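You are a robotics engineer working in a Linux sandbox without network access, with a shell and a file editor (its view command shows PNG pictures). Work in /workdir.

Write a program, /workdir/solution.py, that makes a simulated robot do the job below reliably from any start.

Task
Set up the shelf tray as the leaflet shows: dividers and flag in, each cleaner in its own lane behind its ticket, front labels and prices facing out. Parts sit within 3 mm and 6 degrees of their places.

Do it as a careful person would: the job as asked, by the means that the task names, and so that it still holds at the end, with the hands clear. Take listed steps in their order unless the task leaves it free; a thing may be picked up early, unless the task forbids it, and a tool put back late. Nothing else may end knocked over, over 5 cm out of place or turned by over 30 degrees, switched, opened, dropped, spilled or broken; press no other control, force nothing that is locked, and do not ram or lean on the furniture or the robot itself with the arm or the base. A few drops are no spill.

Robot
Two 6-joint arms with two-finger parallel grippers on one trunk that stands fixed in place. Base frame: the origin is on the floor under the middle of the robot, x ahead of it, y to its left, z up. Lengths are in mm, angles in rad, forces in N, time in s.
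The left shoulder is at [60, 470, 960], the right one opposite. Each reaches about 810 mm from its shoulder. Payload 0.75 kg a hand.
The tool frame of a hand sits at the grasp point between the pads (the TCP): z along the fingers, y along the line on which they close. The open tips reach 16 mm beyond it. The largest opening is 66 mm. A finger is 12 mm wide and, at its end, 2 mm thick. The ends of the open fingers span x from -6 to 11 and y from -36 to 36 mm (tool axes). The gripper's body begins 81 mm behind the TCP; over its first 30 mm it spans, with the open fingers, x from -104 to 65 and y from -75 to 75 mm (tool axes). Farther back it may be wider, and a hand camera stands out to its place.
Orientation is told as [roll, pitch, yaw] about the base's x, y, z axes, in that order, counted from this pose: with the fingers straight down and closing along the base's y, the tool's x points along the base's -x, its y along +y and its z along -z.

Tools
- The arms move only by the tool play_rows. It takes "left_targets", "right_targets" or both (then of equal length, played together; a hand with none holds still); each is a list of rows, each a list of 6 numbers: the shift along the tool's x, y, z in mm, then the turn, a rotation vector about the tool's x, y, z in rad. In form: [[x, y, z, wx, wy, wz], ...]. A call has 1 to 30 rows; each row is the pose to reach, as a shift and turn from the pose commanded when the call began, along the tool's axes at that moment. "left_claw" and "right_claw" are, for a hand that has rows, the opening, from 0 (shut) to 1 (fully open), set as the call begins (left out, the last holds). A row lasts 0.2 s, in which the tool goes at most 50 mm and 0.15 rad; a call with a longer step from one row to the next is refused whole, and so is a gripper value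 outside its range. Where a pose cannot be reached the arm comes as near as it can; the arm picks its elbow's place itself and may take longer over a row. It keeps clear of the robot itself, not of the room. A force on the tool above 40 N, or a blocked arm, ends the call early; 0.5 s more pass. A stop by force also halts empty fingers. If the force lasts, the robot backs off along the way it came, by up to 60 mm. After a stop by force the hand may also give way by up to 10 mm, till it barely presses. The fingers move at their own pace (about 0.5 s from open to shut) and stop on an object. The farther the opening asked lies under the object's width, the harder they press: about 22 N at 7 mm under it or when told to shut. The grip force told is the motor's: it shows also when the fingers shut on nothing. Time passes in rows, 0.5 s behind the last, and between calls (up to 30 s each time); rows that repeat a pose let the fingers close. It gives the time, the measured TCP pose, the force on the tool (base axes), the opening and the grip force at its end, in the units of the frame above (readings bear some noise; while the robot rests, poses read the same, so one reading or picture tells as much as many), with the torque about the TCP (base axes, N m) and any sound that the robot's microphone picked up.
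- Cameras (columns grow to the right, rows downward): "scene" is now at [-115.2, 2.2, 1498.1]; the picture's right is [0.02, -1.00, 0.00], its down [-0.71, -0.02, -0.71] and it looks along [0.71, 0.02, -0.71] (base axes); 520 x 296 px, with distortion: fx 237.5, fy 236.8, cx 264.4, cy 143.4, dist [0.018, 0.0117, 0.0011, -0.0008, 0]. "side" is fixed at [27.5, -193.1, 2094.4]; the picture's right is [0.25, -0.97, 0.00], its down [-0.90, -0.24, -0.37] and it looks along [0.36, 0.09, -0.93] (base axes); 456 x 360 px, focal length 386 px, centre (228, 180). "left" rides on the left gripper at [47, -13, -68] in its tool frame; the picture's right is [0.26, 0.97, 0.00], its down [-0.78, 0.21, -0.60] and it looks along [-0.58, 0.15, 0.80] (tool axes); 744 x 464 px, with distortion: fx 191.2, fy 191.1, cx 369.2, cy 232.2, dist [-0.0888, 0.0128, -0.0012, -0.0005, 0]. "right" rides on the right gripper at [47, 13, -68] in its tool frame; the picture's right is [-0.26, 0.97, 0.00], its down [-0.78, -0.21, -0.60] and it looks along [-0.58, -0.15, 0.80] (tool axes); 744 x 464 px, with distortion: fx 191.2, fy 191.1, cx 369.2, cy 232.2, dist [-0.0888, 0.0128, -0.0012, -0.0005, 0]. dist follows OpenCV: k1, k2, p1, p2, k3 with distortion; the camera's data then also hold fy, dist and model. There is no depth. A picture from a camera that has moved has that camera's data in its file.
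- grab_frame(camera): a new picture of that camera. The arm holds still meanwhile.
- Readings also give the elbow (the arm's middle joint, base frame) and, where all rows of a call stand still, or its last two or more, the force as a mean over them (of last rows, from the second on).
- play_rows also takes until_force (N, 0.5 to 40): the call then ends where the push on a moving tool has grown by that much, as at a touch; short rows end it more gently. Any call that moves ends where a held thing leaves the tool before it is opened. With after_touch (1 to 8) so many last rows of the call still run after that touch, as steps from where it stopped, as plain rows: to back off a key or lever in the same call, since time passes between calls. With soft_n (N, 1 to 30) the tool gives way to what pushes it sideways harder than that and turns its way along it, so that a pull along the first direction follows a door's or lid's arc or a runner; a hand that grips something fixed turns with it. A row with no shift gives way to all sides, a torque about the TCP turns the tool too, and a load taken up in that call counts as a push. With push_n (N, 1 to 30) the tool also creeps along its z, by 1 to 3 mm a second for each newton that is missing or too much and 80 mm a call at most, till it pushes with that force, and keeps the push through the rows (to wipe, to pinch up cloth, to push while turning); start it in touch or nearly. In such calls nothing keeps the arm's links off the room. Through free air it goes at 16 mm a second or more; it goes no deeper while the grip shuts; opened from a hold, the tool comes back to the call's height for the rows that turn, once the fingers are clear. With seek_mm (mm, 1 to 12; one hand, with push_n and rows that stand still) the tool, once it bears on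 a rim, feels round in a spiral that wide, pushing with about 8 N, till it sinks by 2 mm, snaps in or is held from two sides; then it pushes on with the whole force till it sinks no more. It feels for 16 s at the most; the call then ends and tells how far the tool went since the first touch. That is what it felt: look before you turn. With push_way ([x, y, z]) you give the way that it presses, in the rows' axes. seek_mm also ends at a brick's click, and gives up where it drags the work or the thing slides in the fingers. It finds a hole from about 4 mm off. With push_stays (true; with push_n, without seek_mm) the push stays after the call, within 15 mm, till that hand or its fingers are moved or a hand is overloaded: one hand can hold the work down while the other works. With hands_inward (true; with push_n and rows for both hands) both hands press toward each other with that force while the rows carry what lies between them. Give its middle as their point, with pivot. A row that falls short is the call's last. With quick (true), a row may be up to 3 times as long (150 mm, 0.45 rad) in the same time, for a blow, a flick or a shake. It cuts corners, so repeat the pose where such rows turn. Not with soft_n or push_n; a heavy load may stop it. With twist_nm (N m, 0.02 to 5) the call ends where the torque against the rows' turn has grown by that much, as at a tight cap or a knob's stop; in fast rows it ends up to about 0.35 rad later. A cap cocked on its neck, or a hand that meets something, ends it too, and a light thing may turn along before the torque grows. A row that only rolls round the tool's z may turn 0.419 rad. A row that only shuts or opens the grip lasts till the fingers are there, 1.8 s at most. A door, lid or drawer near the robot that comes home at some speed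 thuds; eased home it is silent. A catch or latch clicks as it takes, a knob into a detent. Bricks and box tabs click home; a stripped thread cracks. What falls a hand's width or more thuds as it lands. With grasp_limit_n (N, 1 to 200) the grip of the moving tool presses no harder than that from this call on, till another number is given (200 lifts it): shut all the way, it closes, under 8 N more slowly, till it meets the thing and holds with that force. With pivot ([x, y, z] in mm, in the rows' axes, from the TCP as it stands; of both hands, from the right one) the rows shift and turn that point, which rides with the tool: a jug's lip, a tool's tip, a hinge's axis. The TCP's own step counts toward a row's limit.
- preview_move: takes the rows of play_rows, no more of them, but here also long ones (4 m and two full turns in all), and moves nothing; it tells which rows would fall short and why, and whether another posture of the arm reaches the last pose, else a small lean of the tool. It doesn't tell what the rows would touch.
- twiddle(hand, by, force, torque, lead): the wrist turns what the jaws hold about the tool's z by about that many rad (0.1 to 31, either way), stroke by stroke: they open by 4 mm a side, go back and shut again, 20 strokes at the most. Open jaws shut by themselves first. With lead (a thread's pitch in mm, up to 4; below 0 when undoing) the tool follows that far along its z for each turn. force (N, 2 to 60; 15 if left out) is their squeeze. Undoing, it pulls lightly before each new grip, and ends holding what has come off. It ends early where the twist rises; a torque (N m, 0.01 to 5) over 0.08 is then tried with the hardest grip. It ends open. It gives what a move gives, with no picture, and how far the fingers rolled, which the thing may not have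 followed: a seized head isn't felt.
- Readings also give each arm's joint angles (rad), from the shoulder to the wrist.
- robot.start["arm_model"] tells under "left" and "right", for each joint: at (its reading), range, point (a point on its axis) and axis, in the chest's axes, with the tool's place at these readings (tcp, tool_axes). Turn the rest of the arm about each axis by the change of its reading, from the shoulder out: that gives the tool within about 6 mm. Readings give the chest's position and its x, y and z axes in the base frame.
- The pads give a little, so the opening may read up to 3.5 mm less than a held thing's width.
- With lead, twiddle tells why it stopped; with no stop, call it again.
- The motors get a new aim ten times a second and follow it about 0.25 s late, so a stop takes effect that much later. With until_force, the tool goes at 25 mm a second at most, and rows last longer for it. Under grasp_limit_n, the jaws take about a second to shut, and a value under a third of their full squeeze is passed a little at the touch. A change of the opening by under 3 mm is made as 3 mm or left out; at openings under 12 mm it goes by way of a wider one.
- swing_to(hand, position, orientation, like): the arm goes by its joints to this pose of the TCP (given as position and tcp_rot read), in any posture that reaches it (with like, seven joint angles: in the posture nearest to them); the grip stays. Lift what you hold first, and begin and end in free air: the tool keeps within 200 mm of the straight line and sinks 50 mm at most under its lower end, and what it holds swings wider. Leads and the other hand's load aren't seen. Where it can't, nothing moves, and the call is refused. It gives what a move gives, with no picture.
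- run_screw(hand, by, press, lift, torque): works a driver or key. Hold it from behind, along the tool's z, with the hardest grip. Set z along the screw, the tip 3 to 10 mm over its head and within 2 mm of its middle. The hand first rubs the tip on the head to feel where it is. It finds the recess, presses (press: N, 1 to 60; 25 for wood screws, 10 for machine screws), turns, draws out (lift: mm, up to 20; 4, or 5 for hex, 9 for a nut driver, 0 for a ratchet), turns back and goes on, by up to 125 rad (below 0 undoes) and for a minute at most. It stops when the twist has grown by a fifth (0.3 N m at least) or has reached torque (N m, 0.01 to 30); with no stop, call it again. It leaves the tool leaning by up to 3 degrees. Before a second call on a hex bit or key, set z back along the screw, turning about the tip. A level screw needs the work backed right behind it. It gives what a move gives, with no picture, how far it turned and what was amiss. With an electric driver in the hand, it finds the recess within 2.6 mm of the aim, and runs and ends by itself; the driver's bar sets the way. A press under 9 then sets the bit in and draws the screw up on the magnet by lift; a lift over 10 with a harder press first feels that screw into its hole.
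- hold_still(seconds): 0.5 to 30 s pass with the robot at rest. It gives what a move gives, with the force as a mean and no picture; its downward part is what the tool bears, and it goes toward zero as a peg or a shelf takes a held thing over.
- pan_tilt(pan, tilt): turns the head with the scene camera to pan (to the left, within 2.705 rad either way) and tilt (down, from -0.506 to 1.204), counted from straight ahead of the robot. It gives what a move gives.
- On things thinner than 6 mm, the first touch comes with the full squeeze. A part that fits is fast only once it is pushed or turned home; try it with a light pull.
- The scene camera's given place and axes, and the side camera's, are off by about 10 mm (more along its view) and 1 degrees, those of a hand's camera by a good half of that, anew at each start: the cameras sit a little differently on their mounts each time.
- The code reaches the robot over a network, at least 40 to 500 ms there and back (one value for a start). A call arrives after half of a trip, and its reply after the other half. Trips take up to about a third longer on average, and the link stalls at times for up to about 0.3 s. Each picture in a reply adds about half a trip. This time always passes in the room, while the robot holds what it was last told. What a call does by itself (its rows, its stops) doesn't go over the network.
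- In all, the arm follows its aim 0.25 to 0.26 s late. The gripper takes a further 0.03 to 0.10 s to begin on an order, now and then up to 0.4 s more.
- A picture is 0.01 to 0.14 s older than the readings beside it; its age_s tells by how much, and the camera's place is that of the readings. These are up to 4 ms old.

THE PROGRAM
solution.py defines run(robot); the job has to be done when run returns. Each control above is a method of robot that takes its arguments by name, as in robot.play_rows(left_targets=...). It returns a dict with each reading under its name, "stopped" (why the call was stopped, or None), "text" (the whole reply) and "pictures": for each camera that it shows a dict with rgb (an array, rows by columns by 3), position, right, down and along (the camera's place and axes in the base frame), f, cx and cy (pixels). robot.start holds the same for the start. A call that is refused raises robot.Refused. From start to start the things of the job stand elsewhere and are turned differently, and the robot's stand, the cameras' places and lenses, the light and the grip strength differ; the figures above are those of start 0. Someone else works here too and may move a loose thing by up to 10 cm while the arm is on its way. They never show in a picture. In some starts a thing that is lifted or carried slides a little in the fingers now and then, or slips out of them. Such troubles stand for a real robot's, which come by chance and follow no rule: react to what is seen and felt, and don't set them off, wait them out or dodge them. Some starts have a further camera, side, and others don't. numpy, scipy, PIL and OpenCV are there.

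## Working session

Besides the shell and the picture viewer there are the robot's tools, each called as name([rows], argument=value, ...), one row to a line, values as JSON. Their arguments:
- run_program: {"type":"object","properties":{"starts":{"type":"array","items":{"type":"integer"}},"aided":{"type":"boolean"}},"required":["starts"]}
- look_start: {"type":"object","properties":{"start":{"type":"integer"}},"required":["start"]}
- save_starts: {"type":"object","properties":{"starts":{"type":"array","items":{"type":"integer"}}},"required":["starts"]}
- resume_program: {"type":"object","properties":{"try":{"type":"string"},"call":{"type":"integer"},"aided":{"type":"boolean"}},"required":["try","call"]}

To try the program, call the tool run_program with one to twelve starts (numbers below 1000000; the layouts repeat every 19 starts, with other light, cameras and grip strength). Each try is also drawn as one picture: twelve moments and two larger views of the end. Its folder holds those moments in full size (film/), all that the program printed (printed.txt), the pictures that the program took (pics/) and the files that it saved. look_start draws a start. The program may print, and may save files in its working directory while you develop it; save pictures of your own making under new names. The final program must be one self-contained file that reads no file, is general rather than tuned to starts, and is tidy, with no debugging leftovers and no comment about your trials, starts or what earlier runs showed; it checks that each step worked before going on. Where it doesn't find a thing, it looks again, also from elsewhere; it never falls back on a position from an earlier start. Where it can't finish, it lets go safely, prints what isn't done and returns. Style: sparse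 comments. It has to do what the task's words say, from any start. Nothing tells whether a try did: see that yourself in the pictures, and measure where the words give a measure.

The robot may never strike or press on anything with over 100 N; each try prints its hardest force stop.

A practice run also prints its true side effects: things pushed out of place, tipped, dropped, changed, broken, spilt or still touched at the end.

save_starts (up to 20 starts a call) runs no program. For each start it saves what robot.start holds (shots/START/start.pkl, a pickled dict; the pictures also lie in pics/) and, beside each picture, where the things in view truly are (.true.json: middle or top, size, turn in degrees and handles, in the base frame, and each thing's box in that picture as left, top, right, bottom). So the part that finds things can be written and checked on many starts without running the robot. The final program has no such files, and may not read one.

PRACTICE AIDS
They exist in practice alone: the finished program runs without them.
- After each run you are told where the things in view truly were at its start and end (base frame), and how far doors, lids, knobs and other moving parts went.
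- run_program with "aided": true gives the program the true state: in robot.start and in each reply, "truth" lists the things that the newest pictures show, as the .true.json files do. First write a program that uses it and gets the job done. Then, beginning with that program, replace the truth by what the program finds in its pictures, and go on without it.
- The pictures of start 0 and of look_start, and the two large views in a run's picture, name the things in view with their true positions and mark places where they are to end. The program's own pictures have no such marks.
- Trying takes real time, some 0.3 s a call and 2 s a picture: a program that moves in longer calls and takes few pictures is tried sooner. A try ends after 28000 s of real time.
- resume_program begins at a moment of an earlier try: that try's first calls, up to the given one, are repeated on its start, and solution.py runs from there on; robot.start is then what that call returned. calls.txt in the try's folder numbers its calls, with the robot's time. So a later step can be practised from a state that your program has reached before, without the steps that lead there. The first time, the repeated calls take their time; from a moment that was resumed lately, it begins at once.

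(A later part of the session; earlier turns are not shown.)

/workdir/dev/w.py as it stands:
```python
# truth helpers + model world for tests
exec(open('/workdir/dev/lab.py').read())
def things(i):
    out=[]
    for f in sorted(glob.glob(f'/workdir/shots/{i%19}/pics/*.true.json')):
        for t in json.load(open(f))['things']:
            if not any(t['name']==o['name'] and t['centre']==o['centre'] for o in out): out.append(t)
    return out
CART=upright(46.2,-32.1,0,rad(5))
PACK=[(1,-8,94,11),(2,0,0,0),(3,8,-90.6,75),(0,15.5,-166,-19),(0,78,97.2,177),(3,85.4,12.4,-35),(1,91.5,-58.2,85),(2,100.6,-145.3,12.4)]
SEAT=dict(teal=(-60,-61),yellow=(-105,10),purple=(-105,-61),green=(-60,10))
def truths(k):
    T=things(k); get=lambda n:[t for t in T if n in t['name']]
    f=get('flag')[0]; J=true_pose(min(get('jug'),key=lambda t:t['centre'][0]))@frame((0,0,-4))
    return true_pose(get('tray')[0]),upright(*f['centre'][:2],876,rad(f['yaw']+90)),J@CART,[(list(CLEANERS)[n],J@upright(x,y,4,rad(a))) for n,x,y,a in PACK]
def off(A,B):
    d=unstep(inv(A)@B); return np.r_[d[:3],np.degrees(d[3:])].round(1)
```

```bash
cd /workdir && cat src/j_job.py; cat dev/trace.py
```

```text
# ---------------------------------------------------------------- the job

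class Job(Planner):
    def go(self, arm, T, opening=None, bow=1):
        """Takes the tool to T round all that is known; the other arm makes way if need be."""
        other = self.other(arm)
        points = [HAND_SKIN, finger_skin(opening or arm.gap)] + ([put(arm.held.state, arm.held.skin)] if arm.held else [])
        for attempt in range(3):
            Q = route(arm, T, arm.bow if arm.held else bow, self.room(), np.vstack(points), [other.balls(other.q)])
            if Q is not None:
                if arm.follow(Q, 22 if arm.held else 36, **({arm.side + '_claw': opening / OPEN} if opening else {})):
                    return True
            elif attempt or other.held or T is HOME[arm.side] or not self.go(other, HOME[other.side]):
                break
        return False

    def see(self, arm, *bodies):
        shot = self.shoot(arm)
        return shot, [self.match(shot, body) for body in bodies]

    def view(self, arm, targets, hidden, distance, tilt, used, azimuth=None, others=()):
        """Takes a hand camera to a good place to look from, other than those used already."""
        other = self.other(arm)
        for _ in range(3):
            T = self.viewpoint(arm, targets, hidden, list(others) + [other.balls(other.q)], distance, tilt, used, azimuth)
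            if T is None:
                break
            used.append(T)
            if self.go(arm, T, OPEN):
                return True
        return False

    # ---- finding things

    def overview(self, anchors):
        """Finds the tray, the holder or the carton with the head camera, turning the head if one is missing."""
        for pan, tilt in ((0, .8), (.3, .75), (-.3, .75), (0, 1.), (0, .6)):
            self.robot.pan_tilt(pan=pan, tilt=tilt)
            shot = self.shoot()
            for body in [body for body in (self.tray, self.holder, self.carton) if body not in anchors and body in self.known]:
                self.match(shot, body)
            for body in list(anchors):
                areas = [np.array([430, y, TABLE_Z]) for y in {self.tray: (50, -330, 450), self.holder: (450, 50, -330),
                                                                self.carton: (-330, 50, 450)}[body]]
                if any(self.hunt([shot], body, None, middle, (210, 300)) for middle in areas):
                    anchors.remove(body)
            if not anchors:
                return
        raise Stuck('the ' + anchors[0].name + ' is not to be seen')

    def tour(self, arm, stops):
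        """Pictures from some (point, half sizes, distance, tilt, azimuth); the first time they also give the mount."""
        shots, used = [], []
        for middle, size, distance, tilt, azimuth in stops:
            if self.view(arm, middle + np.array(list(itertools.product(*[(-s, s) for s in size]))), None, distance, tilt, used, azimuth):
                shots.append(self.shoot(arm))
        arm.calibrated = arm.calibrated or self.calibrate(arm, shots)
        for shot in shots:
            for body in (self.tray, self.holder if arm is self.left else self.carton):
                self.match(shot, body)
        return shots

    def survey(self):
        unknown = self.bar(frame((0, 0, TABLE_Z)), (250, 800), (-800, 800), 200)
        for arm in self.arms:
            if not self.go(arm, HOME[arm.side], OPEN):
                raise Stuck('an arm cannot leave its starting place')
        self.overview([self.tray, self.holder, self.carton])
        self.barred.remove(unknown)
        load = self.bar(self.carton.pose(), (-90, 90), (-175, 175), 195)
        self.keep_out()
        tray, holder, carton = (put(body.pose(), p) for body, p in (
            (self.tray, (0, 0, 45)), (self.holder, (-70, -80, 85)), (self.carton, (0, 0, 110))))
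        for turn_ in (0, 25, -25):
            shots = self.tour(self.left, [(holder, (30, 60, 5), 250, 30, -15 + turn_), (tray, (50, 90, 5), 260, 35, -40 + turn_),
                                          (holder, (30, 60, 5), 200, 55, turn_)])
            if self.left.calibrated and self.name_tickets(shots):
                break
        else:
            raise Stuck('the tickets cannot be told apart')
        self.go(self.left, HOME['left'])
        for turn_ in (0, 20, -20):
            shots = self.tour(self.right, [(tray, (50, 90, 5), 260, 35, 40 + turn_)] + [
                (carton, (40, 110, 5), 270, tilt, azimuth + turn_) for tilt, azimuth in ((15, 45), (12, 0), (15, -45), (45, 5))])
            for part in self.bottles[::2] + self.bottles[1::2]:
                if part not in self.known:
                    self.hunt(shots[1:], part, self.carton, put(self.carton.pose(), (0, 0, 4)), (110, 200), 5)
            if self.right.calibrated and all(part in self.known for part in self.bottles):
                self.barred.remove(load)
                self.keep_out()
                return
        raise Stuck('not all cleaners are to be seen')

    def keep_out(self):
        """Bars the space behind the holder, the tray and the carton, where the leaflet and the shelf are."""
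        self.barred = [body for body in self.barred if body.shape.low[0] < 0]
        self.bar(self.holder.pose(), (44, 300), (-300, 220), 320)
        self.bar(self.carton.pose(), (94, 300), (-330, -30), 300)
        self.bar(self.tray.pose(), (100, 215), (-400, 400), 40)
        self.bar(self.tray.pose(), (215, 500), (-900, 900), 500)

    def name_tickets(self, shots):
        """Tells the tickets by their colours and puts them in the order of the lanes."""
        rim = np.array([(-2, y, z) for y in (-28.7, 28.7) for z in range(22, 48, 4)] + [(x, y, z) for y in range(-24, 25, 6) for x, z in ((-2, 48), (-2, 18.5), (0, 50))], float)
        costs = []
        for part in self.tickets:
            P, tones = put(part.pose(), rim), []
            for shot in shots:
                uv = shot.pixel(P)
                seen = shot.inside(uv) & (shot.cast(P)[1] == shot.bodies.index(part))
                tones += list(tone(shot.read(uv[None])[0])[seen])
            if len(tones) < 15:
                return False
            costs.append(np.mean(np.minimum(unlike(np.array(tones)[:, None], tone(np.float32(list(TICKETS.values())))), 4), 0))
        orders = sorted(itertools.permutations(range(4)), key=lambda order: sum(costs[k][n] for n, k in enumerate(order)))
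        self.tickets = [self.tickets[k] for k in orders[0]]
        for part, (name, colour) in zip(self.tickets, TICKETS.items()):
            part.name, part.shape = name + ' ticket', Shape(ticket_pieces(colour))
        return True

    def find(self, part):
        """Looks for a part from several sides, and for what it stands in, until its pose is confirmed."""
        anchor, used, shots = part.parent, [], []
        arm = min(self.arms, key=lambda arm: norm(part.pose()[:2, 3] - SHOULDER[arm.side][:2]))
        for attempt in range(5):
            targets = put(part.pose(), part.skin[::len(part.skin) // 20])
            if not self.view(arm, targets, part, 230 + 25 * attempt, (40, 20, 55)[attempt % 3], used):
                arm = self.other(arm)
                continue
            shot, (based, found) = self.see(arm, anchor, part)
            if not based and not found:
                anchor.loosen(spread((6, 6, 0), (0, 0, 2)))
                if not self.match(shot, anchor):
                    for each in self.arms:
                        self.go(each, HOME[each.side])
                    self.overview([anchor])
                    shots = []
                    continue
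            shots = [shot] + shots[:3]
            if not found:
                part.loosen(spread((4, 4, 1), (1, 1, 6)))
                found = self.match(shot, part) or part.kind == 'bottle' and len(shots) > 1 and self.hunt(
                    shots, part, anchor, part.pose()[:3, 3], (125, 125))
            if found and (part.kind != 'bottle' or self.face(shot, part) or attempt > 0):
                return
        raise Stuck('it is not to be seen')

    # ---- handling

    def post(self, arm, part, place, grasp, bow, used):
        """Takes the free hand to where it can watch a part being set down."""
        rise = self.rise(part, place.anchor)
        poses = [place.pose(0), place.pose(rise)] + ([] if arm.held else [part.pose(), shifted(part.pose(), rise * UP)])
        others = [arm.balls(q) for q in arm.angles(np.array(poses) @ grasp, bow) if np.isfinite(q).all()]
        others += [(put(T, part.balls[:, :3]), part.balls[:, 3]) for T in poses]
        low = part.skin[part.skin[:, 2] < 110]
        targets = put(place.pose(12 if part.kind == 'bottle' else part.depth + 4), low[::len(low) // 24])
        return self.view(self.other(arm), targets, part, 215 if part.kind == 'bottle' else 185, 45, used, None, others)

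    def pick(self, arm, part, grasp, bow):
        """Takes hold of a part and lifts it clear. False if it is not where it was believed or is not caught."""
        def tool(share):
            return part.pose() @ shifted(grasp, share * part.away(grasp))

        def miss():
            return (inv(tool(0)) @ arm.pose() @ np.r_[PINCH, 1])[:3] - PINCH

        anchor = part.parent
        if not self.go(arm, tool(1), part.opening, bow):
            return False
        part.loosen(spread((1, 1, 0), (0, 0, 1.5)) if part.kind == 'bottle' else SEATED)
        if not self.see(arm, anchor, part)[1][1]:
            return False
        for share in (.75, .3, .08):
            arm.glide(tool(share), 12)
        self.see(arm, anchor, part)
        for _ in range(4):
            arm.glide(tool(0))
            if (np.abs(miss()) < (1.5, .7, 1.5)).all():
                break
        if norm(miss()) < 5:
            arm.grip(0)
        if abs(arm.gap - part.width) > (1.6 if part.width < 4 else 5):
            arm.grip(part.opening)
            arm.glide(tool(1), 12)
            return False
        doubt = np.sqrt(part.doubt(anchor)[5, 5])
        part.reset(arm, inv(grasp), spread((1.2, .5, 1.2), (1, 1.5, 1)), grasp @ frame(PINCH))
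        part.loosen(np.r_[0, 0, 0, 0, 0, doubt])
        arm.held = part
        arm.fade(150)
        start = arm.pose()
        for height in (8, self.rise(part, anchor)):
            arm.glide(shifted(start, height * UP), 9, touching=True)
        anchor.loosen(spread((1.5, 1.5, 0), (0, 0, .6)) * (1 if anchor is self.holder else .3))
        return True

    def holds(self, arm):
        return arm.gap > .45 * arm.held.width

    def inspect(self, arm, part, anchor):
        """Measures a held part and its destination with both hand cameras. True if both were seen."""
        pinch, seen = inv(part.state) @ frame(PINCH), np.zeros(2, bool)
        part.loosen(spread((1.5, .2, 1.5), (.4, 2, .4)), pinch)
        for camera in (self.other(arm), arm) if part.kind in ('bottle', 'flag') else (arm, self.other(arm)):
            shot, found = self.see(camera, anchor, part)
            if found[1] is False and not seen[1]:
                part.loosen(spread((4, .5, 4), (1.5, 8, 1.5)), pinch)
                found[1] = self.match(shot, part)
            seen |= np.array(found, bool)
            if part.kind == 'bottle' and found[1]:
                self.face(shot, part)
                if all(found):
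                    break
        return seen.all()

    def lower(self, arm, part, place):
        """Sets a hovering part into its place. False, with the part hovering again, if it does not go home."""
        def down(height, speed=8, touching=False):
            return arm.glide(place.pose(height) @ inv(part.state), speed, touching)

        def miss():
            return put(inv(place.pose()) @ part.pose(), part.foot) - part.foot

        def steer(height, within):
            for k in range(5):
                down(height - .4 * k)
                if norm(miss()[:, :2]).max() < within:
                    break

        bottle_, rise = part.kind == 'bottle', self.rise(part, place.anchor)
        mouth = 0 if bottle_ else part.depth
        if bottle_:
            steer(rise - 3, 2.5)
            down(rise / 2, 12)
        down(mouth + 14, 12)
        for attempt in range(3):
            steer(mouth + 7, 1.5)
            if not self.inspect(arm, part, place.anchor) or not self.holds(arm):
                break
            steer(mouth + 3.5, .8 if bottle_ else .55)
            if not bottle_:
                down(mouth - 3, 4, True)
                down(mouth - 9, 4, True)
                if miss()[:, 2].min() > mouth - 4:
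                    continue
            for press in (2, 7):
                down(-press, 5, True)
                seen = self.inspect(arm, part, place.anchor)
                if not seen or miss()[:, 2].min() < 2:
                    break
            lateral, heights = norm(miss()[:, :2]).max(), miss()[:, 2]
            if seen and heights.min() < 2.5 and heights.max() < 7 and lateral < (1.6 + .5 * attempt if bottle_ else 3):
                return True
            down(mouth + 7, 6, True)
        down(rise, 10, True)
        return False

    def release(self, arm, part, place):
        grasp = inv(part.state)
        arm.grip(part.opening)
        arm.held = None
        arm.fade(150)
        part.pass_to(place.anchor)
        place.anchor.loosen(spread((.4, .4, 0), (0, 0, .15)))
        x, y, _ = part.state[:3, 3]
        part.reset(place.anchor, upright(x, y, place.T[2, 3], heading(part.state)),
                   spread((1.2, 1.2, .2), (.15, .15, 2)) if part.kind == 'bottle' else spread((.8, .8, 1.5), 1.2))
        start = arm.pose()
        for share in (.3, 1):
            arm.glide(shifted(start, share * place.pose()[:3, :3] @ part.away(grasp)), 10, True)
        seen = [self.see(camera, place.anchor, part)[1][1] for camera in (self.other(arm), arm)]
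        if not any(seen):
            self.find(part)
        if part.kind != 'bottle' and self.sits(part, place):
            part.pin(place.T, SEATED)

    def carry(self, arm, part, place, left, used):
        """Takes a held part to a place and sets it down there."""
        for attempt in range(5):
            arrived = self.go(arm, place.pose(self.rise(part, place.anchor)) @ inv(part.state))
            if not self.holds(arm):
                raise Stuck('it slipped out of the hand')
            seen = self.inspect(arm, part, place.anchor)
            best = self.choose(arm, part, place, left)
            if arrived and seen and best is place and self.lower(arm, part, place):
                return self.release(arm, part, place)
            if not seen and attempt % 2:
                self.go(self.other(arm), HOME[self.other(arm).side])
                self.overview([place.anchor])
            place = best
            self.post(arm, part, place, inv(part.state), arm.bow, used)
        raise Stuck('it does not go into its place')

    def sits(self, part, place):
        error = np.abs(unstep(inv(place.pose()) @ part.pose() @ frame((0, 0, 0))))
        return part.parent is place.anchor and norm(error[:3]) < 2 and norm(error[3:]) < rad(3.5)

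    def bring(self, part, goal):
        if part.kind == 'bottle' and not self.sure(part):
            self.find(part)
        for _ in range(9):
            arm, k, place, left = self.plan(part, goal)
            used = []
            self.post(arm, part, place, part.grasps[k], part.bows[k], used)
            if self.pick(arm, part, part.grasps[k], part.bows[k]):
                self.carry(arm, part, place, left, used)
                if self.sits(part, goal):
                    return
            else:
                part.costs[k] += 2
                self.find(part)
        raise Stuck('it does not stay in its place')

    def steps(self):
        """Each part with its place, in the leaflet's order; within a step, the far places first."""
        for part, y in zip(self.dividers[::-1], SLOTS[::-1]):
            yield part, Place(self.tray, upright(0, y, FLOOR_Z))
        for part, y in zip(self.tickets[::-1], LANES[::-1]):
            yield part, Place(self.tray, upright(POCKET_X, y, FLOOR_Z))
        yield self.flag, Place(self.tray, upright(SOCKET_X, 0, FLOOR_Z))
        waiting = list(self.bottles)
        for row in (0, 1):
            for (name, kind), y in zip(CLEANERS.items(), LANES):
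                part = min((part for part in waiting if part.name == name), key=lambda part: part.pose()[0, 3])
                waiting.remove(part)
                yield part, Place(self.tray, upright(kind['places'][row], y, FLOOR_Z))


def run(robot):
    job, undone = Job(robot), []
    try:
        job.survey()
        for part, goal in job.steps():
            try:
                job.bring(part, goal)
            except Stuck as why:
                undone.append(f'{part.name}: {why}')
                break
    except Stuck as why:
        undone.append(f'everything: {why}')
    for arm in job.arms:
        job.go(arm, HOME[arm.side])
    print('Not done: ' + '; '.join(undone) if undone else 'The tray is set up.')


# ================================================================ development trace
import pickle as _pk, time as _time, traceback as _tb
np.set_printoptions(precision=1, suppress=True, linewidth=200)
_F = open('trace.txt', 'w')
class _S: calls = 0; pics = 0; truth = None; t = 0; job = None; log = []; snaps = []; force = 0
def say(*a): print(f'[{_S.calls} p{_S.pics} {_S.t:.0f}s]', *a, file=_F, flush=True)
class Spy:
    def __init__(s, robot): s.r, s.start, s.Refused = robot, robot.start, robot.Refused; _S.truth = robot.start.get('truth')
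    def __getattr__(s, name):
        def call(**a):
            rep = getattr(s.r, name)(**a); _S.calls += 1; _S.t = rep.get('time_s', _S.t)
            if rep.get('truth'): _S.truth = rep['truth']
            _S.log.append((name, a, {k: v for k, v in rep.items() if k != 'text'}))
            odd = {k: v for k, v in rep.items() if k in ('heard',) or 'reach' in k or k == 'stopped' and v}
            if odd: say('   !!', odd)
            return rep
        return call
def _d(T): z = T[:3, 2]; return f'{T[:3,3].round()} az{np.degrees(np.arctan2(z[1],z[0])):.0f} t{np.degrees(np.arccos(np.clip(-z[2],-1,1))):.0f}{"u" if T[2,0]<1e-6 else "T"}'
def _off(A, B): d = unstep(inv(A) @ B); return np.r_[d[:3], np.degrees(d[3:])].round(1)
def _true(b):
    key = dict(tray='tray', divider='divider', flag='flag').get(b.name, b.name.split()[0])
    c = [t for t in _S.truth or [] if key in t['name']]
    if not c or b.name in ('holder', 'carton'): return ''
    m = put(b.pose(), b.shape.middle); t = min(c, key=lambda t: norm(t['centre'] - m))
    return f"true-bel {np.r_[t['centre'][:2] - put(b.pose(), b.shape.middle * (0, 0, 1))[:2], t['foot_top_z'][0] - b.pose()[2, 3], np.degrees(wrap(rad(t['yaw'] + 90) - heading(b.pose())))]}"
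def _sd(b, o): s = np.sqrt(np.abs(np.diag(b.doubt(o)))); return np.r_[s[:3], np.degrees(s[3:])]
def _snap(j):
    N = j.belief.nodes; ix = lambda n: None if n is None else N.index(n)
    return dict(states=j.belief.save(), P=j.belief.P.copy(), parents=[ix(n.parent) for n in N], known=[ix(n) for n in j.known], tickets=[ix(n) for n in j.tickets],
                names=[getattr(n, 'name', None) for n in N], arms=[dict(q=a.q, gap=a.gap, bow=a.bow, aim=a.aim, held=ix(a.held), sag=a.sag, play=a.play) for a in j.arms],
                facing=[b.facing.copy() for b in j.bottles], call=_S.calls)
def _wrap(cls, name, after=None, before=None):
    f = getattr(cls, name)
    def g(s, *a, **k):
        if before: before(s, *a, **k)
        r = f(s, *a, **k)
        if after: after(s, r, *a, **k)
        return r
    setattr(cls, name, g)
def _shot(s, r, arm=None):
    r.n, r.who = _S.pics, arm.side[0].upper() if arm else 'S'; _S.pics += 1
    _S.snaps.append({**_snap(s), 'lens': s.belief.nodes.index(r.camera), 'who': r.who, 'log': len(_S.log) - 1})
_wrap(World, 'shoot', _shot)
_fit = fit
def fit(shot, node, bodies=None, need=.5, fewest=14):
    was = inv(shot.camera.pose()) @ node.pose(); q = _fit(shot, node, bodies, need, fewest)
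    if not getattr(_S, 'quiet', 0):
        say(f"    fit {getattr(shot,'who','')}{getattr(shot,'n','')} {getattr(node,'name','mount')} q={q if q is None else round(q,2)}", 'FAIL' if q is not None and q < need else '', _off(was, inv(shot.camera.pose()) @ node.pose()) if q else '')
    return q
def _hb(s, *a, **k): _S.quiet = 1
def _ha(s, r, shots, body, *a, **k): _S.quiet = 0; say('  hunt', body.name, r, body.pose()[:3, 3], round(np.degrees(heading(body.pose()))), _true(body))
_wrap(World, 'hunt', _ha, _hb)
_wrap(World, 'face', lambda s, r, shot, p: getattr(_S, 'quiet', 0) or say('    face', p.name, r, p.facing.argmax(), p.facing.max().round(1)))
_wrap(Job, 'go', lambda s, r, arm, T, *a, **k: say('  go', arm.side, _d(T), 'ok' if r else 'NOGO', _off(T, arm.pose()), 'bow', arm.bow))
_wrap(Job, 'view', lambda s, r, arm, *a, **k: r or say('  NOVIEW'))
_wrap(Job, 'plan', lambda s, r, part, goal: say('PLAN', part.name, r[0].side, _d(part.pose() @ part.grasps[r[1]]), '>', _d(r[2].pose() @ part.grasps[r[1]]), 'goal' if r[2] is goal else f'stand {r[2].anchor.name} {r[2].T[:2,3]}', _true(part), '| tray', _true(s.tray)))
_wrap(Job, 'pick', lambda s, r, arm, part, *a: say(' pick', r, 'gap', arm.gap))
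_wrap(Arm, 'grip', lambda s, r, o: say('   grip', s.side, o, '->', s.gap))
def _ins(s, r, arm, part, anchor):
    p = _S.place; say('   inspect', r, 'vs place', _off(p.pose(), part.pose()), 'sd', _sd(part, anchor), 'gap', arm.gap, _true(part), '| tray', _true(s.tray))
_wrap(Job, 'inspect', _ins)
_wrap(Job, 'carry', None, lambda s, arm, part, place, *a: setattr(_S, 'place', place))
_wrap(Job, 'lower', lambda s, r, *a: say(' lower', r), lambda s, arm, part, place: setattr(_S, 'place', place))
_wrap(Job, 'release', lambda s, r, arm, part, place: say(' RELEASED', part.name, _off(place.pose(), part.pose()), _true(part), '| tray', _true(s.tray)))
_wrap(Job, 'find', None, lambda s, part: say(' FIND', part.name))
_wrap(Job, 'overview', None, lambda s, a: say(' OVERVIEW', [b.name for b in a]))
_wrap(Job, 'name_tickets', lambda s, r, shots: say('  tickets', r, [t.state[:2, 3].round() for t in s.tickets]))
def _gl(s, r, T, speed=8, touching=False):
    rep = _S.log[-1][2]
    say('     glide', s.side[0], '' if r else 'SHORT', T[:3, 3], 'miss', s.pose()[:3, 3] - T[:3, 3], _off(T, s.pose())[3:], 'F', np.array(rep.get(s.side + '_wrist_force', [0.])), 'T' * touching)
_wrap(Arm, 'glide', _gl)
_init = Job.__init__
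def _new(s, robot): _init(s, robot); _S.job = s
Job.__init__ = _new
_run = run
def run(robot):
    t0 = _time.process_time()
    try:
        _run(Spy(robot))
    except Exception:
        say(_tb.format_exc()); print(_tb.format_exc()[-600:])
    finally:
        j = _S.job
        say('END cpu', round(_time.process_time() - t0), [(a.side, np.degrees(a.state[:6]), a.state[6:9], (inv(a.mount) @ a.camera.state)[:3, 3], np.degrees(a.play)) for a in j.arms])
        _pk.dump(dict(start=robot.start, log=_S.log, snaps=_S.snaps), open('log.pkl', 'wb'))
```

```bash
cd /workdir && cat tmp/exp1.py | head -40; cat tmp/only.py; cat dev/fake.py | head -80; cat tmp/dryall.sh; grep -v "glide\|    fit" runs/009_start7/trace.txt | cut -c1-220 | head -90
```

```text
def _run(robot):
    job = Job(robot)
    job.bar(frame((0, 0, TABLE_Z)), (250, 800), (-800, 800), 170)
    for arm in job.arms:
        T = chain(arm.side, arm.q)[-1]; M = T[:3, :3] @ DOWN
        r = robot.swing_to(hand=arm.side, position=T[:3, 3].tolist(), orientation=list(robot.start[arm.side + '_tcp_rot']))
        say(r['text']); arm.aim = arm.q; arm.note(r)
        job.go(arm, HOME[arm.side], OPEN)
    a = job.left
    f = lambda v: ' '.join(f'{x:6.2f}' for x in np.degrees(v))
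    for T in (frame((431, 43, 1000), attitude(0, rad(15))), frame((400, 300, 1090), attitude(0, rad(15)))):
        job.barred = []; job.bar(frame((0, 0, TABLE_Z)), (250, 800), (-800, 800), 60); job.bar(frame((0, 0, TABLE_Z)), (250, 800), (250, 800), 170)
        job.go(a, T)
        def mv(d, rows=3, note=''):
            q0, a0 = a.q, a.aim
            a.send(np.array([a0 + rad(np.array(d)) * min(1, (k + 1) / max(1, rows - 1)) for k in range(rows)]))
            say(f(a.aim - a0), '| dq', f(a.q - q0), '| lag', f(a.aim - a.q), rows)
        for k in range(4): mv([0] * 6)
        for j, s in ((1, -1), (1, 1), (2, 1), (2, -1), (4, 1), (4, -1)):
            say('joint', j, s)
            for k in range(7): mv(np.eye(6)[j] * s * .3)
        say('radial')
        for s in (1, -1):
            for k in range(7): mv(np.array([0, -.25, .5, 0, -.25, 0]) * s)
        job.go(a, shifted(T, 120 * UP - (60, -60, 0)))
_steps = Job.steps
Job.steps = lambda s: itertools.islice(_steps(s), 3)
# kinematic stand-in: no pictures, perception = truth; checks the planner on all layouts
exec(open('/workdir/dev/w.py').read())
class Fake:
    def __init__(s,k):
        s.start=pickle.load(open(f'/workdir/shots/{k}/start.pkl','rb')); s.T={a:reading(s.start,a) for a in ('left','right')}; s.gap=dict(left=66,right=66); s.calls=s.rows=s.pics=0; s.bow=dict(left=1,right=1)
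    def play_rows(s,**a):
        s.calls+=1
        for side in s.T:
            if side+'_targets' in a:
                R=np.array(a[side+'_targets']); assert len(R)<=30; s.rows+=len(R); P=[np.eye(4)]+[step(r) for r in R]
                for x,y in zip(P,P[1:]):
                    d=unstep(inv(x)@y); assert norm(d[:3])<=50 and norm(d[3:])<=.15,d
                s.T[side]=s.T[side]@P[-1]
                if side+'_claw' in a: s.gap[side]=max(66*a[side+'_claw'],s.width)
        r=dict(stopped=None)
        for side,T in s.T.items():
            M=T[:3,:3]@DOWN; r[side+'_position']=T[:3,3]; r[side+'_tcp_rot']=[np.arctan2(M[2,1],M[2,2]),-np.arcsin(M[2,0]),np.arctan2(M[1,0],M[0,0])]; r[side+'_finger_gap']=s.gap[side]; r[side+'_joint angles']=[s.bow[side]]*7
        return r
    def pan_tilt(s,**a): pass
_send=Arm.send
def send(s,aims,**o): s.robot.bow[s.side]=np.sign(aims[-1,4]); return _send(s,aims,**o)
Arm.send=send
def desc(G): z=G[:3,2]; return f'az{np.degrees(np.arctan2(z[1],z[0])):.0f} t{np.degrees(np.arccos(np.clip(-z[2],-1,1))):.0f}{"u" if G[2,0]<1e-6 else "T"}'
class Dry(Job):
    def shoot(s,arm=None): s.robot.pics+=1
    def match(s,shot,body): return True
    def calibrate(s,arm,shots): return True
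    def face(s,shot,part): return True
    def sure(s,part): return True
    def hunt(s,shots,body,parent,middle,reach,count=6):
        tr,ho,ca,bots=s.truth
        if body in s.bottles: body.reset(s.carton,inv(ca)@[T for n,T in bots if n==body.name][s.bottles.index(body)%2],SEATED)
        else: body.reset(None,dict(tray=tr,holder=ho,carton=ca)[body.name],SEATED)
        s.known+=[b for b in s.group(body) if b not in s.known]; return True
    def name_tickets(s,shots):
        s.tickets=[s.tickets[TICKET_SEATS.index(SEAT[c])] for c in TICKETS]
        for t,c in zip(s.tickets,TICKETS): t.name=c
        return True
    def plan(s,part,goal):
        r=Job.plan(s,part,goal); arm,k,place,left=r; s.robot.width=part.width; G=part.grasps[k]
        c=[s.effort(arm,part,[p],G[None],part.bows[k])[0].min() for p in (Place(part.parent,part.state),place)]
        s.out.append(f"{part.name[:4]}:{arm.side[0].upper()} {desc(part.pose()@G)}>{desc(place.pose()@G)}"+('' if place is goal else f'@{place.anchor.name[0]}{place.T[1,3]:.0f}')+f' {c[0]:.0f},{c[1]:.0f}'+' FLIP'*int(part.bows[k]<0)); s.hops_+=1
        return r
    def go(s,arm,T,opening=None,bow=1):
        r=Job.go(s,arm,T,opening,bow)
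        if not r: s.out.append(f'NOGO-{arm.side}{T[:3,3].round()}')
        return r
    def view(s,arm,targets,*a,**k):
        r=Job.view(s,arm,targets,*a,**k)
        if VERB: s.out.append(f'<{desc(arm.pose())} d{norm(arm.camera.pose()[:3,3]-targets.mean(0)):.0f}>')
        if not r: s.out.append('NOVIEW')
        return r
VERB='v' in sys.argv
def layout(k):
    if k<19: return truths(k)
    g=np.random.default_rng(k); x,y=g.uniform(365,510),g.uniform(-15,125)
    J=lambda dx,dy: upright(x+dx+g.uniform(-20,20),y+dy+g.uniform(-20,20),876,rad(g.uniform(-9,9)))
    tr,ho,ca=J(0,0),J(28,437),J(8,-395); j=ca@inv(CART)
    return tr,ho,ca,[(list(CLEANERS)[n],j@upright(x,y,4,rad(a))) for n,x,y,a in PACK]
def dry(k,truth=None):
    truth=layout(k); t0=time.time(); r=Fake(k%19); r.width=0; j=Dry(r); j.truth=truth or truths(k); j.out=[]; j.hops_=0
    for a in j.arms: a.play[:]=rad(.15)
    try:
        j.survey()
        for part,goal in j.steps(): j.bring(part,goal)
        res='ok'
    except Stuck as e: res=f'STUCK {e}'
    print(k,res,'tray',j.truth[0][:2,3],f'hops {j.hops_} calls {r.calls} rows {r.rows} pics {r.pics} {time.time()-t0:.0f}s'); 
    if 'q' not in sys.argv or res!='ok' or any('NO' in o for o in j.out): print('   ',' | '.join(j.out),flush=True)
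if __name__=='__main__':
    for k in eval(sys.argv[1]): dry(k)
cd /workdir; export OMP_NUM_THREADS=1
python3 dev/fake.py "${A:-range(0,10)}" v $@ > tmp/dryA.txt 2>&1 & python3 dev/fake.py "${B:-range(10,19)}" v $@ > tmp/dryB.txt 2>&1; wait
python3 - <<'F'
for f in 'AB':
    L=open(f'/workdir/tmp/dry{f}.txt').read().split('\n')
    for a,b in zip(L[::2],L[1::2]):
        print(a)
        w=b.split(' | ')
        bad=[i for i,x in enumerate(w) if 'NO' in x]
        if bad:
            i=bad[0]; j=max(k for k in range(i+1) if ':' in w[k] or k==0)
            print('     ',len(bad),' | '.join(w[j:i+2]))
        elif 'STUCK' in a: print('     ',' | '.join(x for x in w if ':' in x)[-300:])
F
[1 p0 4s]   go left [ 225.  520. 1210.] az10 t25u ok [ 2.1 -0.5 -0.7  0.4 -0.6  0.2] bow 1
[2 p0 7s]   go right [ 225. -520. 1210.] az-10 t25u ok [ 1.6 -0.2 -0.3 -1.  -0.5  0. ] bow 1
[2 p0 7s]  OVERVIEW ['tray', 'holder', 'carton']
[4 p1 8s]   hunt tray True [354.8 -14.1 876. ] -2 true-bel [-1.8 -6.9 -0.  -0.9]
[4 p1 8s]   hunt holder True [367.7 441.4 876. ] 8 
[4 p1 8s]   hunt carton True [ 367.2 -389.4  876. ] -8 
[5 p1 12s]   go left [ 257.  378. 1131.] az-15 t20u ok [-1.5 -1.9  3.9 -1.2  0.4  0. ] bow 1
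[7 p2 16s]   go left [ 288.   70. 1078.] az-45 t35u ok [-0.7  2.8  2.4 -0.7  0.6 -0. ] bow 1
[9 p3 20s]   go left [ 196.  364. 1028.] az0 t65u ok [3.2 3.9 2.1 0.  1.  0.1] bow 1
[10 p4 20s]   tickets True [array([-60., -61.]), array([-105.,   10.]), array([-105.,  -61.]), array([-60.,  10.])]
[11 p4 25s]   go left [ 225.  520. 1210.] az10 t25u ok [-2.9  1.2 -0.2  0.3  0.   0.2] bow 1
[12 p4 30s]   go right [ 289.  -94. 1080.] az45 t35u ok [ 2.2 17.4 -0.   0.5 -0.4 -1.7] bow 1
[14 p5 34s]   go right [ 331. -443. 1175.] az45 t20u ok [ 0.9 -0.9 -1.7 -0.4 -1.3 -0.4] bow 1
[16 p6 37s]   go right [ 209. -401. 1200.] az0 t35u ok [-1.1 -1.  -3.4 -1.  -1.2  1.1] bow 1
[18 p7 41s]   go right [ 301. -300. 1152.] az-60 t35u ok [ 1.1  4.6  3.5  0.7 -0.1 -0.3] bow 1
[20 p8 44s]   go right [ 191. -355. 1075.] az-15 t65u ok [-0.4 -1.1  0.5 -0.6 -0.3  0.5] bow 1
[21 p9 44s]   hunt toilet cleaner True [ 294.4 -524.1  880. ] -37 true-bel [ 5.6  3.1 -0.   3.9]
[21 p9 44s]   hunt bathroom cleaner True [ 336.  -263.7  880.1] -1 true-bel [ 4.   0.7 -0.1 -1.9]
[21 p9 44s]   hunt floor cleaner True [ 321.4 -356.6  880.1] -14 true-bel [ 3.6  0.6 -0.1  0.2]
[21 p9 44s]   hunt bleach True [ 306.8 -447.3  879.9] 59 true-bel [4.2 1.3 0.1 2.1]
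[21 p9 44s]   hunt toilet cleaner True [ 425.9 -284.3  880.1] 143 true-bel [-1.9  4.3 -0.1 19.6]
[21 p9 44s]   hunt bathroom cleaner True [ 395.5 -436.5  880. ] 68 true-bel [ 4.5  2.6 -0.   2.8]
[21 p9 44s]   hunt floor cleaner True [ 383.2 -523.4  880. ] -2 true-bel [-58.1 167.4  -0.  -12.4]
[21 p9 44s]   hunt bleach True [ 407.1 -366.4  880. ] -137 true-bel [ 3.9  2.4  0.  88.3]
[21 p9 44s] PLAN divider left [347. 228. 941.] az7 t15u > [352. -16. 945.] az-3 t15u stand tray [0.  7.2] true-bel [ 1.2  1.3  0.  -0.1] | tray true-bel [ 2.7  1.9 -0.1  0.1]
[22 p9 57s]   go right [ 219. -100.  980.] az30 t80u ok [ 1.5 -1.2  4.9  0.7  0.2 -0.9] bow 1
[23 p9 61s]   go left [347. 228. 989.] az7 t15u ok [ 0.9 -2.   1.4 -0.4 -0.6  0.3] bow 1
[30 p11 70s]    grip left 0 -> 2.9
[32 p11 74s]  pick True gap 2.9
[33 p11 80s]   go left [352. -15. 997.] az-3 t15u ok [ 1.1 -0.2  1.4 -0.1  0.5  0.1] bow 1
[35 p13 80s]    inspect True vs place [-0.5  0.  51.   0.5  0.2 -0. ] sd [0.8 0.4 0.4 0.2 0.3 0.2] gap 2.9 true-bel [ 2.5  1.5 -0.   0.1] | tray true-bel [ 2.5  1.5 -0.   0.1]
[39 p15 84s]    inspect True vs place [-0.2 -0.1 35.1  0.4  0.1  0.1] sd [0.6 0.3 0.3 0.2 0.3 0.2] gap 2.9 true-bel [ 3.2  1.6 -1.2 -0.1] | tray true-bel [ 2.5  1.4 -0.   0.1]
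[49 p17 100s]    inspect True vs place [ 0.1 -0.6  0.6  0.4  0.1  0. ] sd [0.7 0.4 0.3 0.2 0.3 0.2] gap 3.1 true-bel [ 2.9  1.1 -0.7  0. ] | tray true-bel [ 2.5  1.4 -0.   0.1]
[49 p17 100s]  lower True
[50 p17 102s]    grip left 28 -> 27.9
[54 p19 107s]  RELEASED divider [ 0.1 -0.1  0.1  0.   0.2 -0. ] true-bel [ 2.6  1.5 -0.1  0.1] | tray true-bel [ 2.3  1.6 -0.   0.1]
[54 p19 107s] PLAN divider right [351. -16. 945.] az-3 t25u > [ 345. -117.  945.] az-3 t25u goal true-bel [ 2.6  1.5 -0.1  0.1] | tray true-bel [ 2.3  1.6 -0.   0.1]
[55 p19 111s]   go left [ 231.  115. 1144.] az-60 t50u ok [-4.1 -2.  -6.8  0.1 -1.   0. ] bow 1
[56 p19 115s]   go right [351. -16. 993.] az-3 t25u ok [-0.3 -0.3  0.8  0.3 -0.3 -0. ] bow 1
[63 p21 124s]    grip right 0 -> 2.9
[65 p21 129s]  pick True gap 2.9
[66 p21 131s]   go right [ 345. -118.  997.] az-3 t25u ok [ 0.5  0.4  0.8  0.2 -0.4 -0. ] bow 1
[68 p23 131s]    inspect True vs place [-0.7 -0.  52.3 -0.2 -0.  -0.3] sd [0.7 0.5 0.7 0.2 0.4 0.2] gap 2.9 true-bel [ 4.4 -0.4 -2.4  0.4] | tray true-bel [ 2.7  0.8 -0.1  0. ]
[72 p25 136s]    inspect True vs place [-0.1  0.2 35.3  0.3 -0.2 -0.1] sd [0.7 0.4 0.6 0.2 0.4 0.2] gap 2.9 true-bel [ 4.  -0.5 -2.4  0.1] | tray true-bel [ 2.7  0.7 -0.1  0. ]
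[82 p27 151s]    inspect False vs place [ 0.5  4.  14.1  1.1 -1.6  0.9] sd [2.3 0.6 1.6 0.5 2.  0.5] gap 3.2 true-bel [  5.9  -0.8 -14.2  -0.9] | tray true-bel [ 2.6  0.7 -0.1  0. ]
[86 p29 157s]    inspect True vs place [ 7.4 -0.9 35.3 -0.2 -9.4 -0.5] sd [0.6 0.4 0.7 0.3 0.6 0.2] gap 2.9 true-bel [  4.6   0.4 -13.4   0.5] | tray true-bel [ 2.6  0.7 -0.1  0. ]
[95 p31 172s]    inspect False vs place [ 2.8  4.  14.6  1.6 -1.3 -0.1] sd [2.3 0.6 1.7 0.5 2.1 0.5] gap 3.2 true-bel [  5.5  -0.4 -14.7  -0.8] | tray true-bel [ 2.6  0.7 -0.1  0. ]
[101 p33 180s]    inspect True vs place [ 7.  -0.4 35.4  0.1 -9.7 -0.4] sd [0.7 0.4 0.7 0.3 0.6 0.2] gap 2.9 true-bel [  4.1   0.1 -14.5   0.4] | tray true-bel [ 2.6  0.7 -0.1  0. ]
[111 p35 196s]    inspect True vs place [ 1.9  2.9 13.6  1.2 -1.9 -0.4] sd [1.9 0.6 1.4 0.5 1.6 0.3] gap 3.1 true-bel [  4.8  -0.6 -13.7   0.4] | tray true-bel [ 2.6  0.7 -0.1  0. ]
[114 p37 200s]    inspect True vs place [ 5.6  3.3 11.2  1.6 -6.3 -0.3] sd [1.2 0.7 1.  0.6 1.4 0.2] gap 3.2 true-bel [  3.6  -0.8 -11.3   0.3] | tray true-bel [ 2.7  0.7 -0.1  0. ]
[116 p37 206s]  lower False
[117 p37 209s]   go left [ 206.  -61. 1029.] az-15 t65u ok [10.5  3.7  7.1 -1.1  0.9  1.6] bow 1
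[118 p37 210s]   go right [ 351. -117.  997.] az131 t1T ok [-1.  -0.5  1.3 -0.  -0.  -0. ] bow 1
[120 p39 210s]    inspect True vs place [ 5.5 -0.5 53.9  0.5 -5.4  0.6] sd [1.1 0.3 0.6 0.2 0.6 0.2] gap 2.9 true-bel [ 4.1  0.7 -8.   0.4] | tray true-bel [ 2.5  0.9 -0.1  0. ]
[124 p41 215s]    inspect True vs place [ 1.5 -0.6 34.8 -0.1 -0.1  0.1] sd [0.9 0.3 0.5 0.2 0.4 0.2] gap 2.9 true-bel [ 3.2  0.4 -1.9 -0.1] | tray true-bel [ 2.5  0.9 -0.1  0. ]
[133 p43 228s]    inspect True vs place [ 1.3  0.2  0.7  0.2 -0.4  0.3] sd [1.1 0.4 0.7 0.2 0.6 0.2] gap 2.9 true-bel [ 2.5  0.8 -0.8 -0.3] | tray true-bel [ 2.5  0.9 -0.1  0. ]
[133 p43 228s]  lower True
[134 p43 230s]    grip right 28 -> 27.9
[138 p45 235s]  RELEASED divider [ 0.1 -0.   0.  -0.   0.2  0. ] true-bel [ 3.2  0.7 -0.1 -0. ] | tray true-bel [ 2.5  0.9 -0.1  0. ]
[138 p45 235s] PLAN divider left [342. 268. 941.] az7 t15u > [352. -15. 945.] az-3 t15u goal true-bel [-0.  -0.2  0.1 -0.1] | tray true-bel [ 2.5  0.9 -0.1  0. ]
[139 p45 240s]   go right [ 269. -171. 1087.] az60 t50u ok [-1.5  2.7 -6.  -0.1 -0.7  0.2] bow 1
[140 p45 244s]   go left [342. 268. 989.] az7 t15u ok [-1.3 -0.9 -5.3  0.5 -0.4 -0.5] bow 1
[147 p47 253s]    grip left 0 -> 2.9
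[149 p47 257s]  pick True gap 2.9
[150 p47 263s]   go left [352. -15. 997.] az-3 t15u ok [ 1.8 -2.1  2.7  0.1  0.3  0.7] bow 1
[152 p49 263s]    inspect True vs place [-1.4 -2.2 48.7  0.4  0.2 -0.6] sd [0.5 0.4 0.5 0.3 0.3 0.2] gap 2.9 true-bel [ 2.8  1.2 -0.8  0.7] | tray true-bel [ 2.8  1.2 -0.1  0.1]
[156 p51 267s]    inspect True vs place [-0.2  0.2 35.  -0.2  0.1  0.2] sd [0.5 0.3 0.5 0.2 0.4 0.2] gap 2.9 true-bel [ 2.7  0.6 -0.1  0.9] | tray true-bel [ 2.9  1.2 -0.1  0.1]
[162 p53 277s]    inspect True vs place [-0.2 -0.1 -0.2  0.1 -0.1 -0.2] sd [0.5 0.4 0.5 0.2 0.4 0.2] gap 3.1 true-bel [2.7 1.2 0.1 0.3] | tray true-bel [ 2.9  1.2 -0.1  0.1]
[162 p53 277s]  lower True
[163 p53 280s]    grip left 28 -> 27.9
[167 p55 284s]  RELEASED divider [-0.1  0.1  0.  -0.1 -0.  -0.1] true-bel [ 2.7  0.9 -0.1  0.2] | tray true-bel [ 3.   1.2 -0.1  0.1]
[167 p55 284s] PLAN divider left [311. 304. 941.] az7 t25u > [329.  58. 945.] az-3 t25u goal true-bel [-0.4  0.6  0.1 -0. ] | tray true-bel [ 3.   1.2 -0.1  0.1]
[168 p55 287s]   go right [ 232. -168. 1133.] az60 t50u ok [-0.1 -1.6 -0.5  0.1 -0.1 -0.8] bow 1
[169 p55 291s]   go left [311. 304. 989.] az7 t25u ok [-3.4  0.2 -7.5  1.2 -0.8 -0.7] bow 1
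[179 p57 305s]    grip left 0 -> 2.9
[181 p57 309s]  pick True gap 2.9
[182 p57 313s]   go left [329.  58. 997.] az-3 t25u ok [ 2.  -1.6  0.8 -0.1 -0.   0.8] bow 1
[184 p59 313s]    inspect True vs place [-2.3 -1.9 49.4 -0.3  1.2 -0.6] sd [0.7 0.5 1.8 0.6 0.9 0.3] gap 2.9 true-bel [ 2.4  1.8 -9.4  0.7] | tray true-bel [ 2.9  1.3 -0.1  0.1]
[188 p61 317s]    inspect True vs place [ 1.2  0.8 28.3  1.4 -1.3  0.1] sd [0.4 0.4 1.  0.3 0.5 0.2] gap 2.9 true-bel [ 2.2  1.2 -3.3  1.1] | tray true-bel [ 3.   1.3 -0.1  0.1]
[198 p63 333s]    inspect True vs place [ 1.5 -0.   0.3  0.4 -0.   0.2] sd [0.5 0.4 0.7 0.3 0.4 0.2] gap 3.1 true-bel [ 2.2  1.5 -0.4  1. ] | tray true-bel [ 3.   1.3 -0.1  0.1]
[198 p63 333s]  lower True
[199 p63 335s]    grip left 28 -> 28.1
[203 p65 339s]  RELEASED divider [ 0.2  0.   0.  -0.   0.2  0.2] true-bel [ 3.1  1.1 -0.1  0.9] | tray true-bel [ 2.8  1.2 -0.1  0.1]
[204 p65 345s]   go left [ 225.  520. 1210.] az10 t25u ok [ 3.1 -2.3 -8.7  0.4 -2.  -0.1] bow 1
[205 p65 349s]   go right [ 225. -520. 1210.] az-10 t25u ok [ 0.9 -0.2 -1.1 -0.9 -0.2 -0.1] bow 1
[205 p65 349s] END cpu 27 [('left', array([-1.6,  0.4, -0.1,  4.2, -0.2, -3.5]), array([-0.3, -2.1,  1.2]), array([-5. , -5.4,  4.4]), array([0.4, 1.4, 0.5, 0.4, 0.1, 0.2])), ('right', array([ 0.3,  0.1, -0.3, -1.1,  1.4
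```

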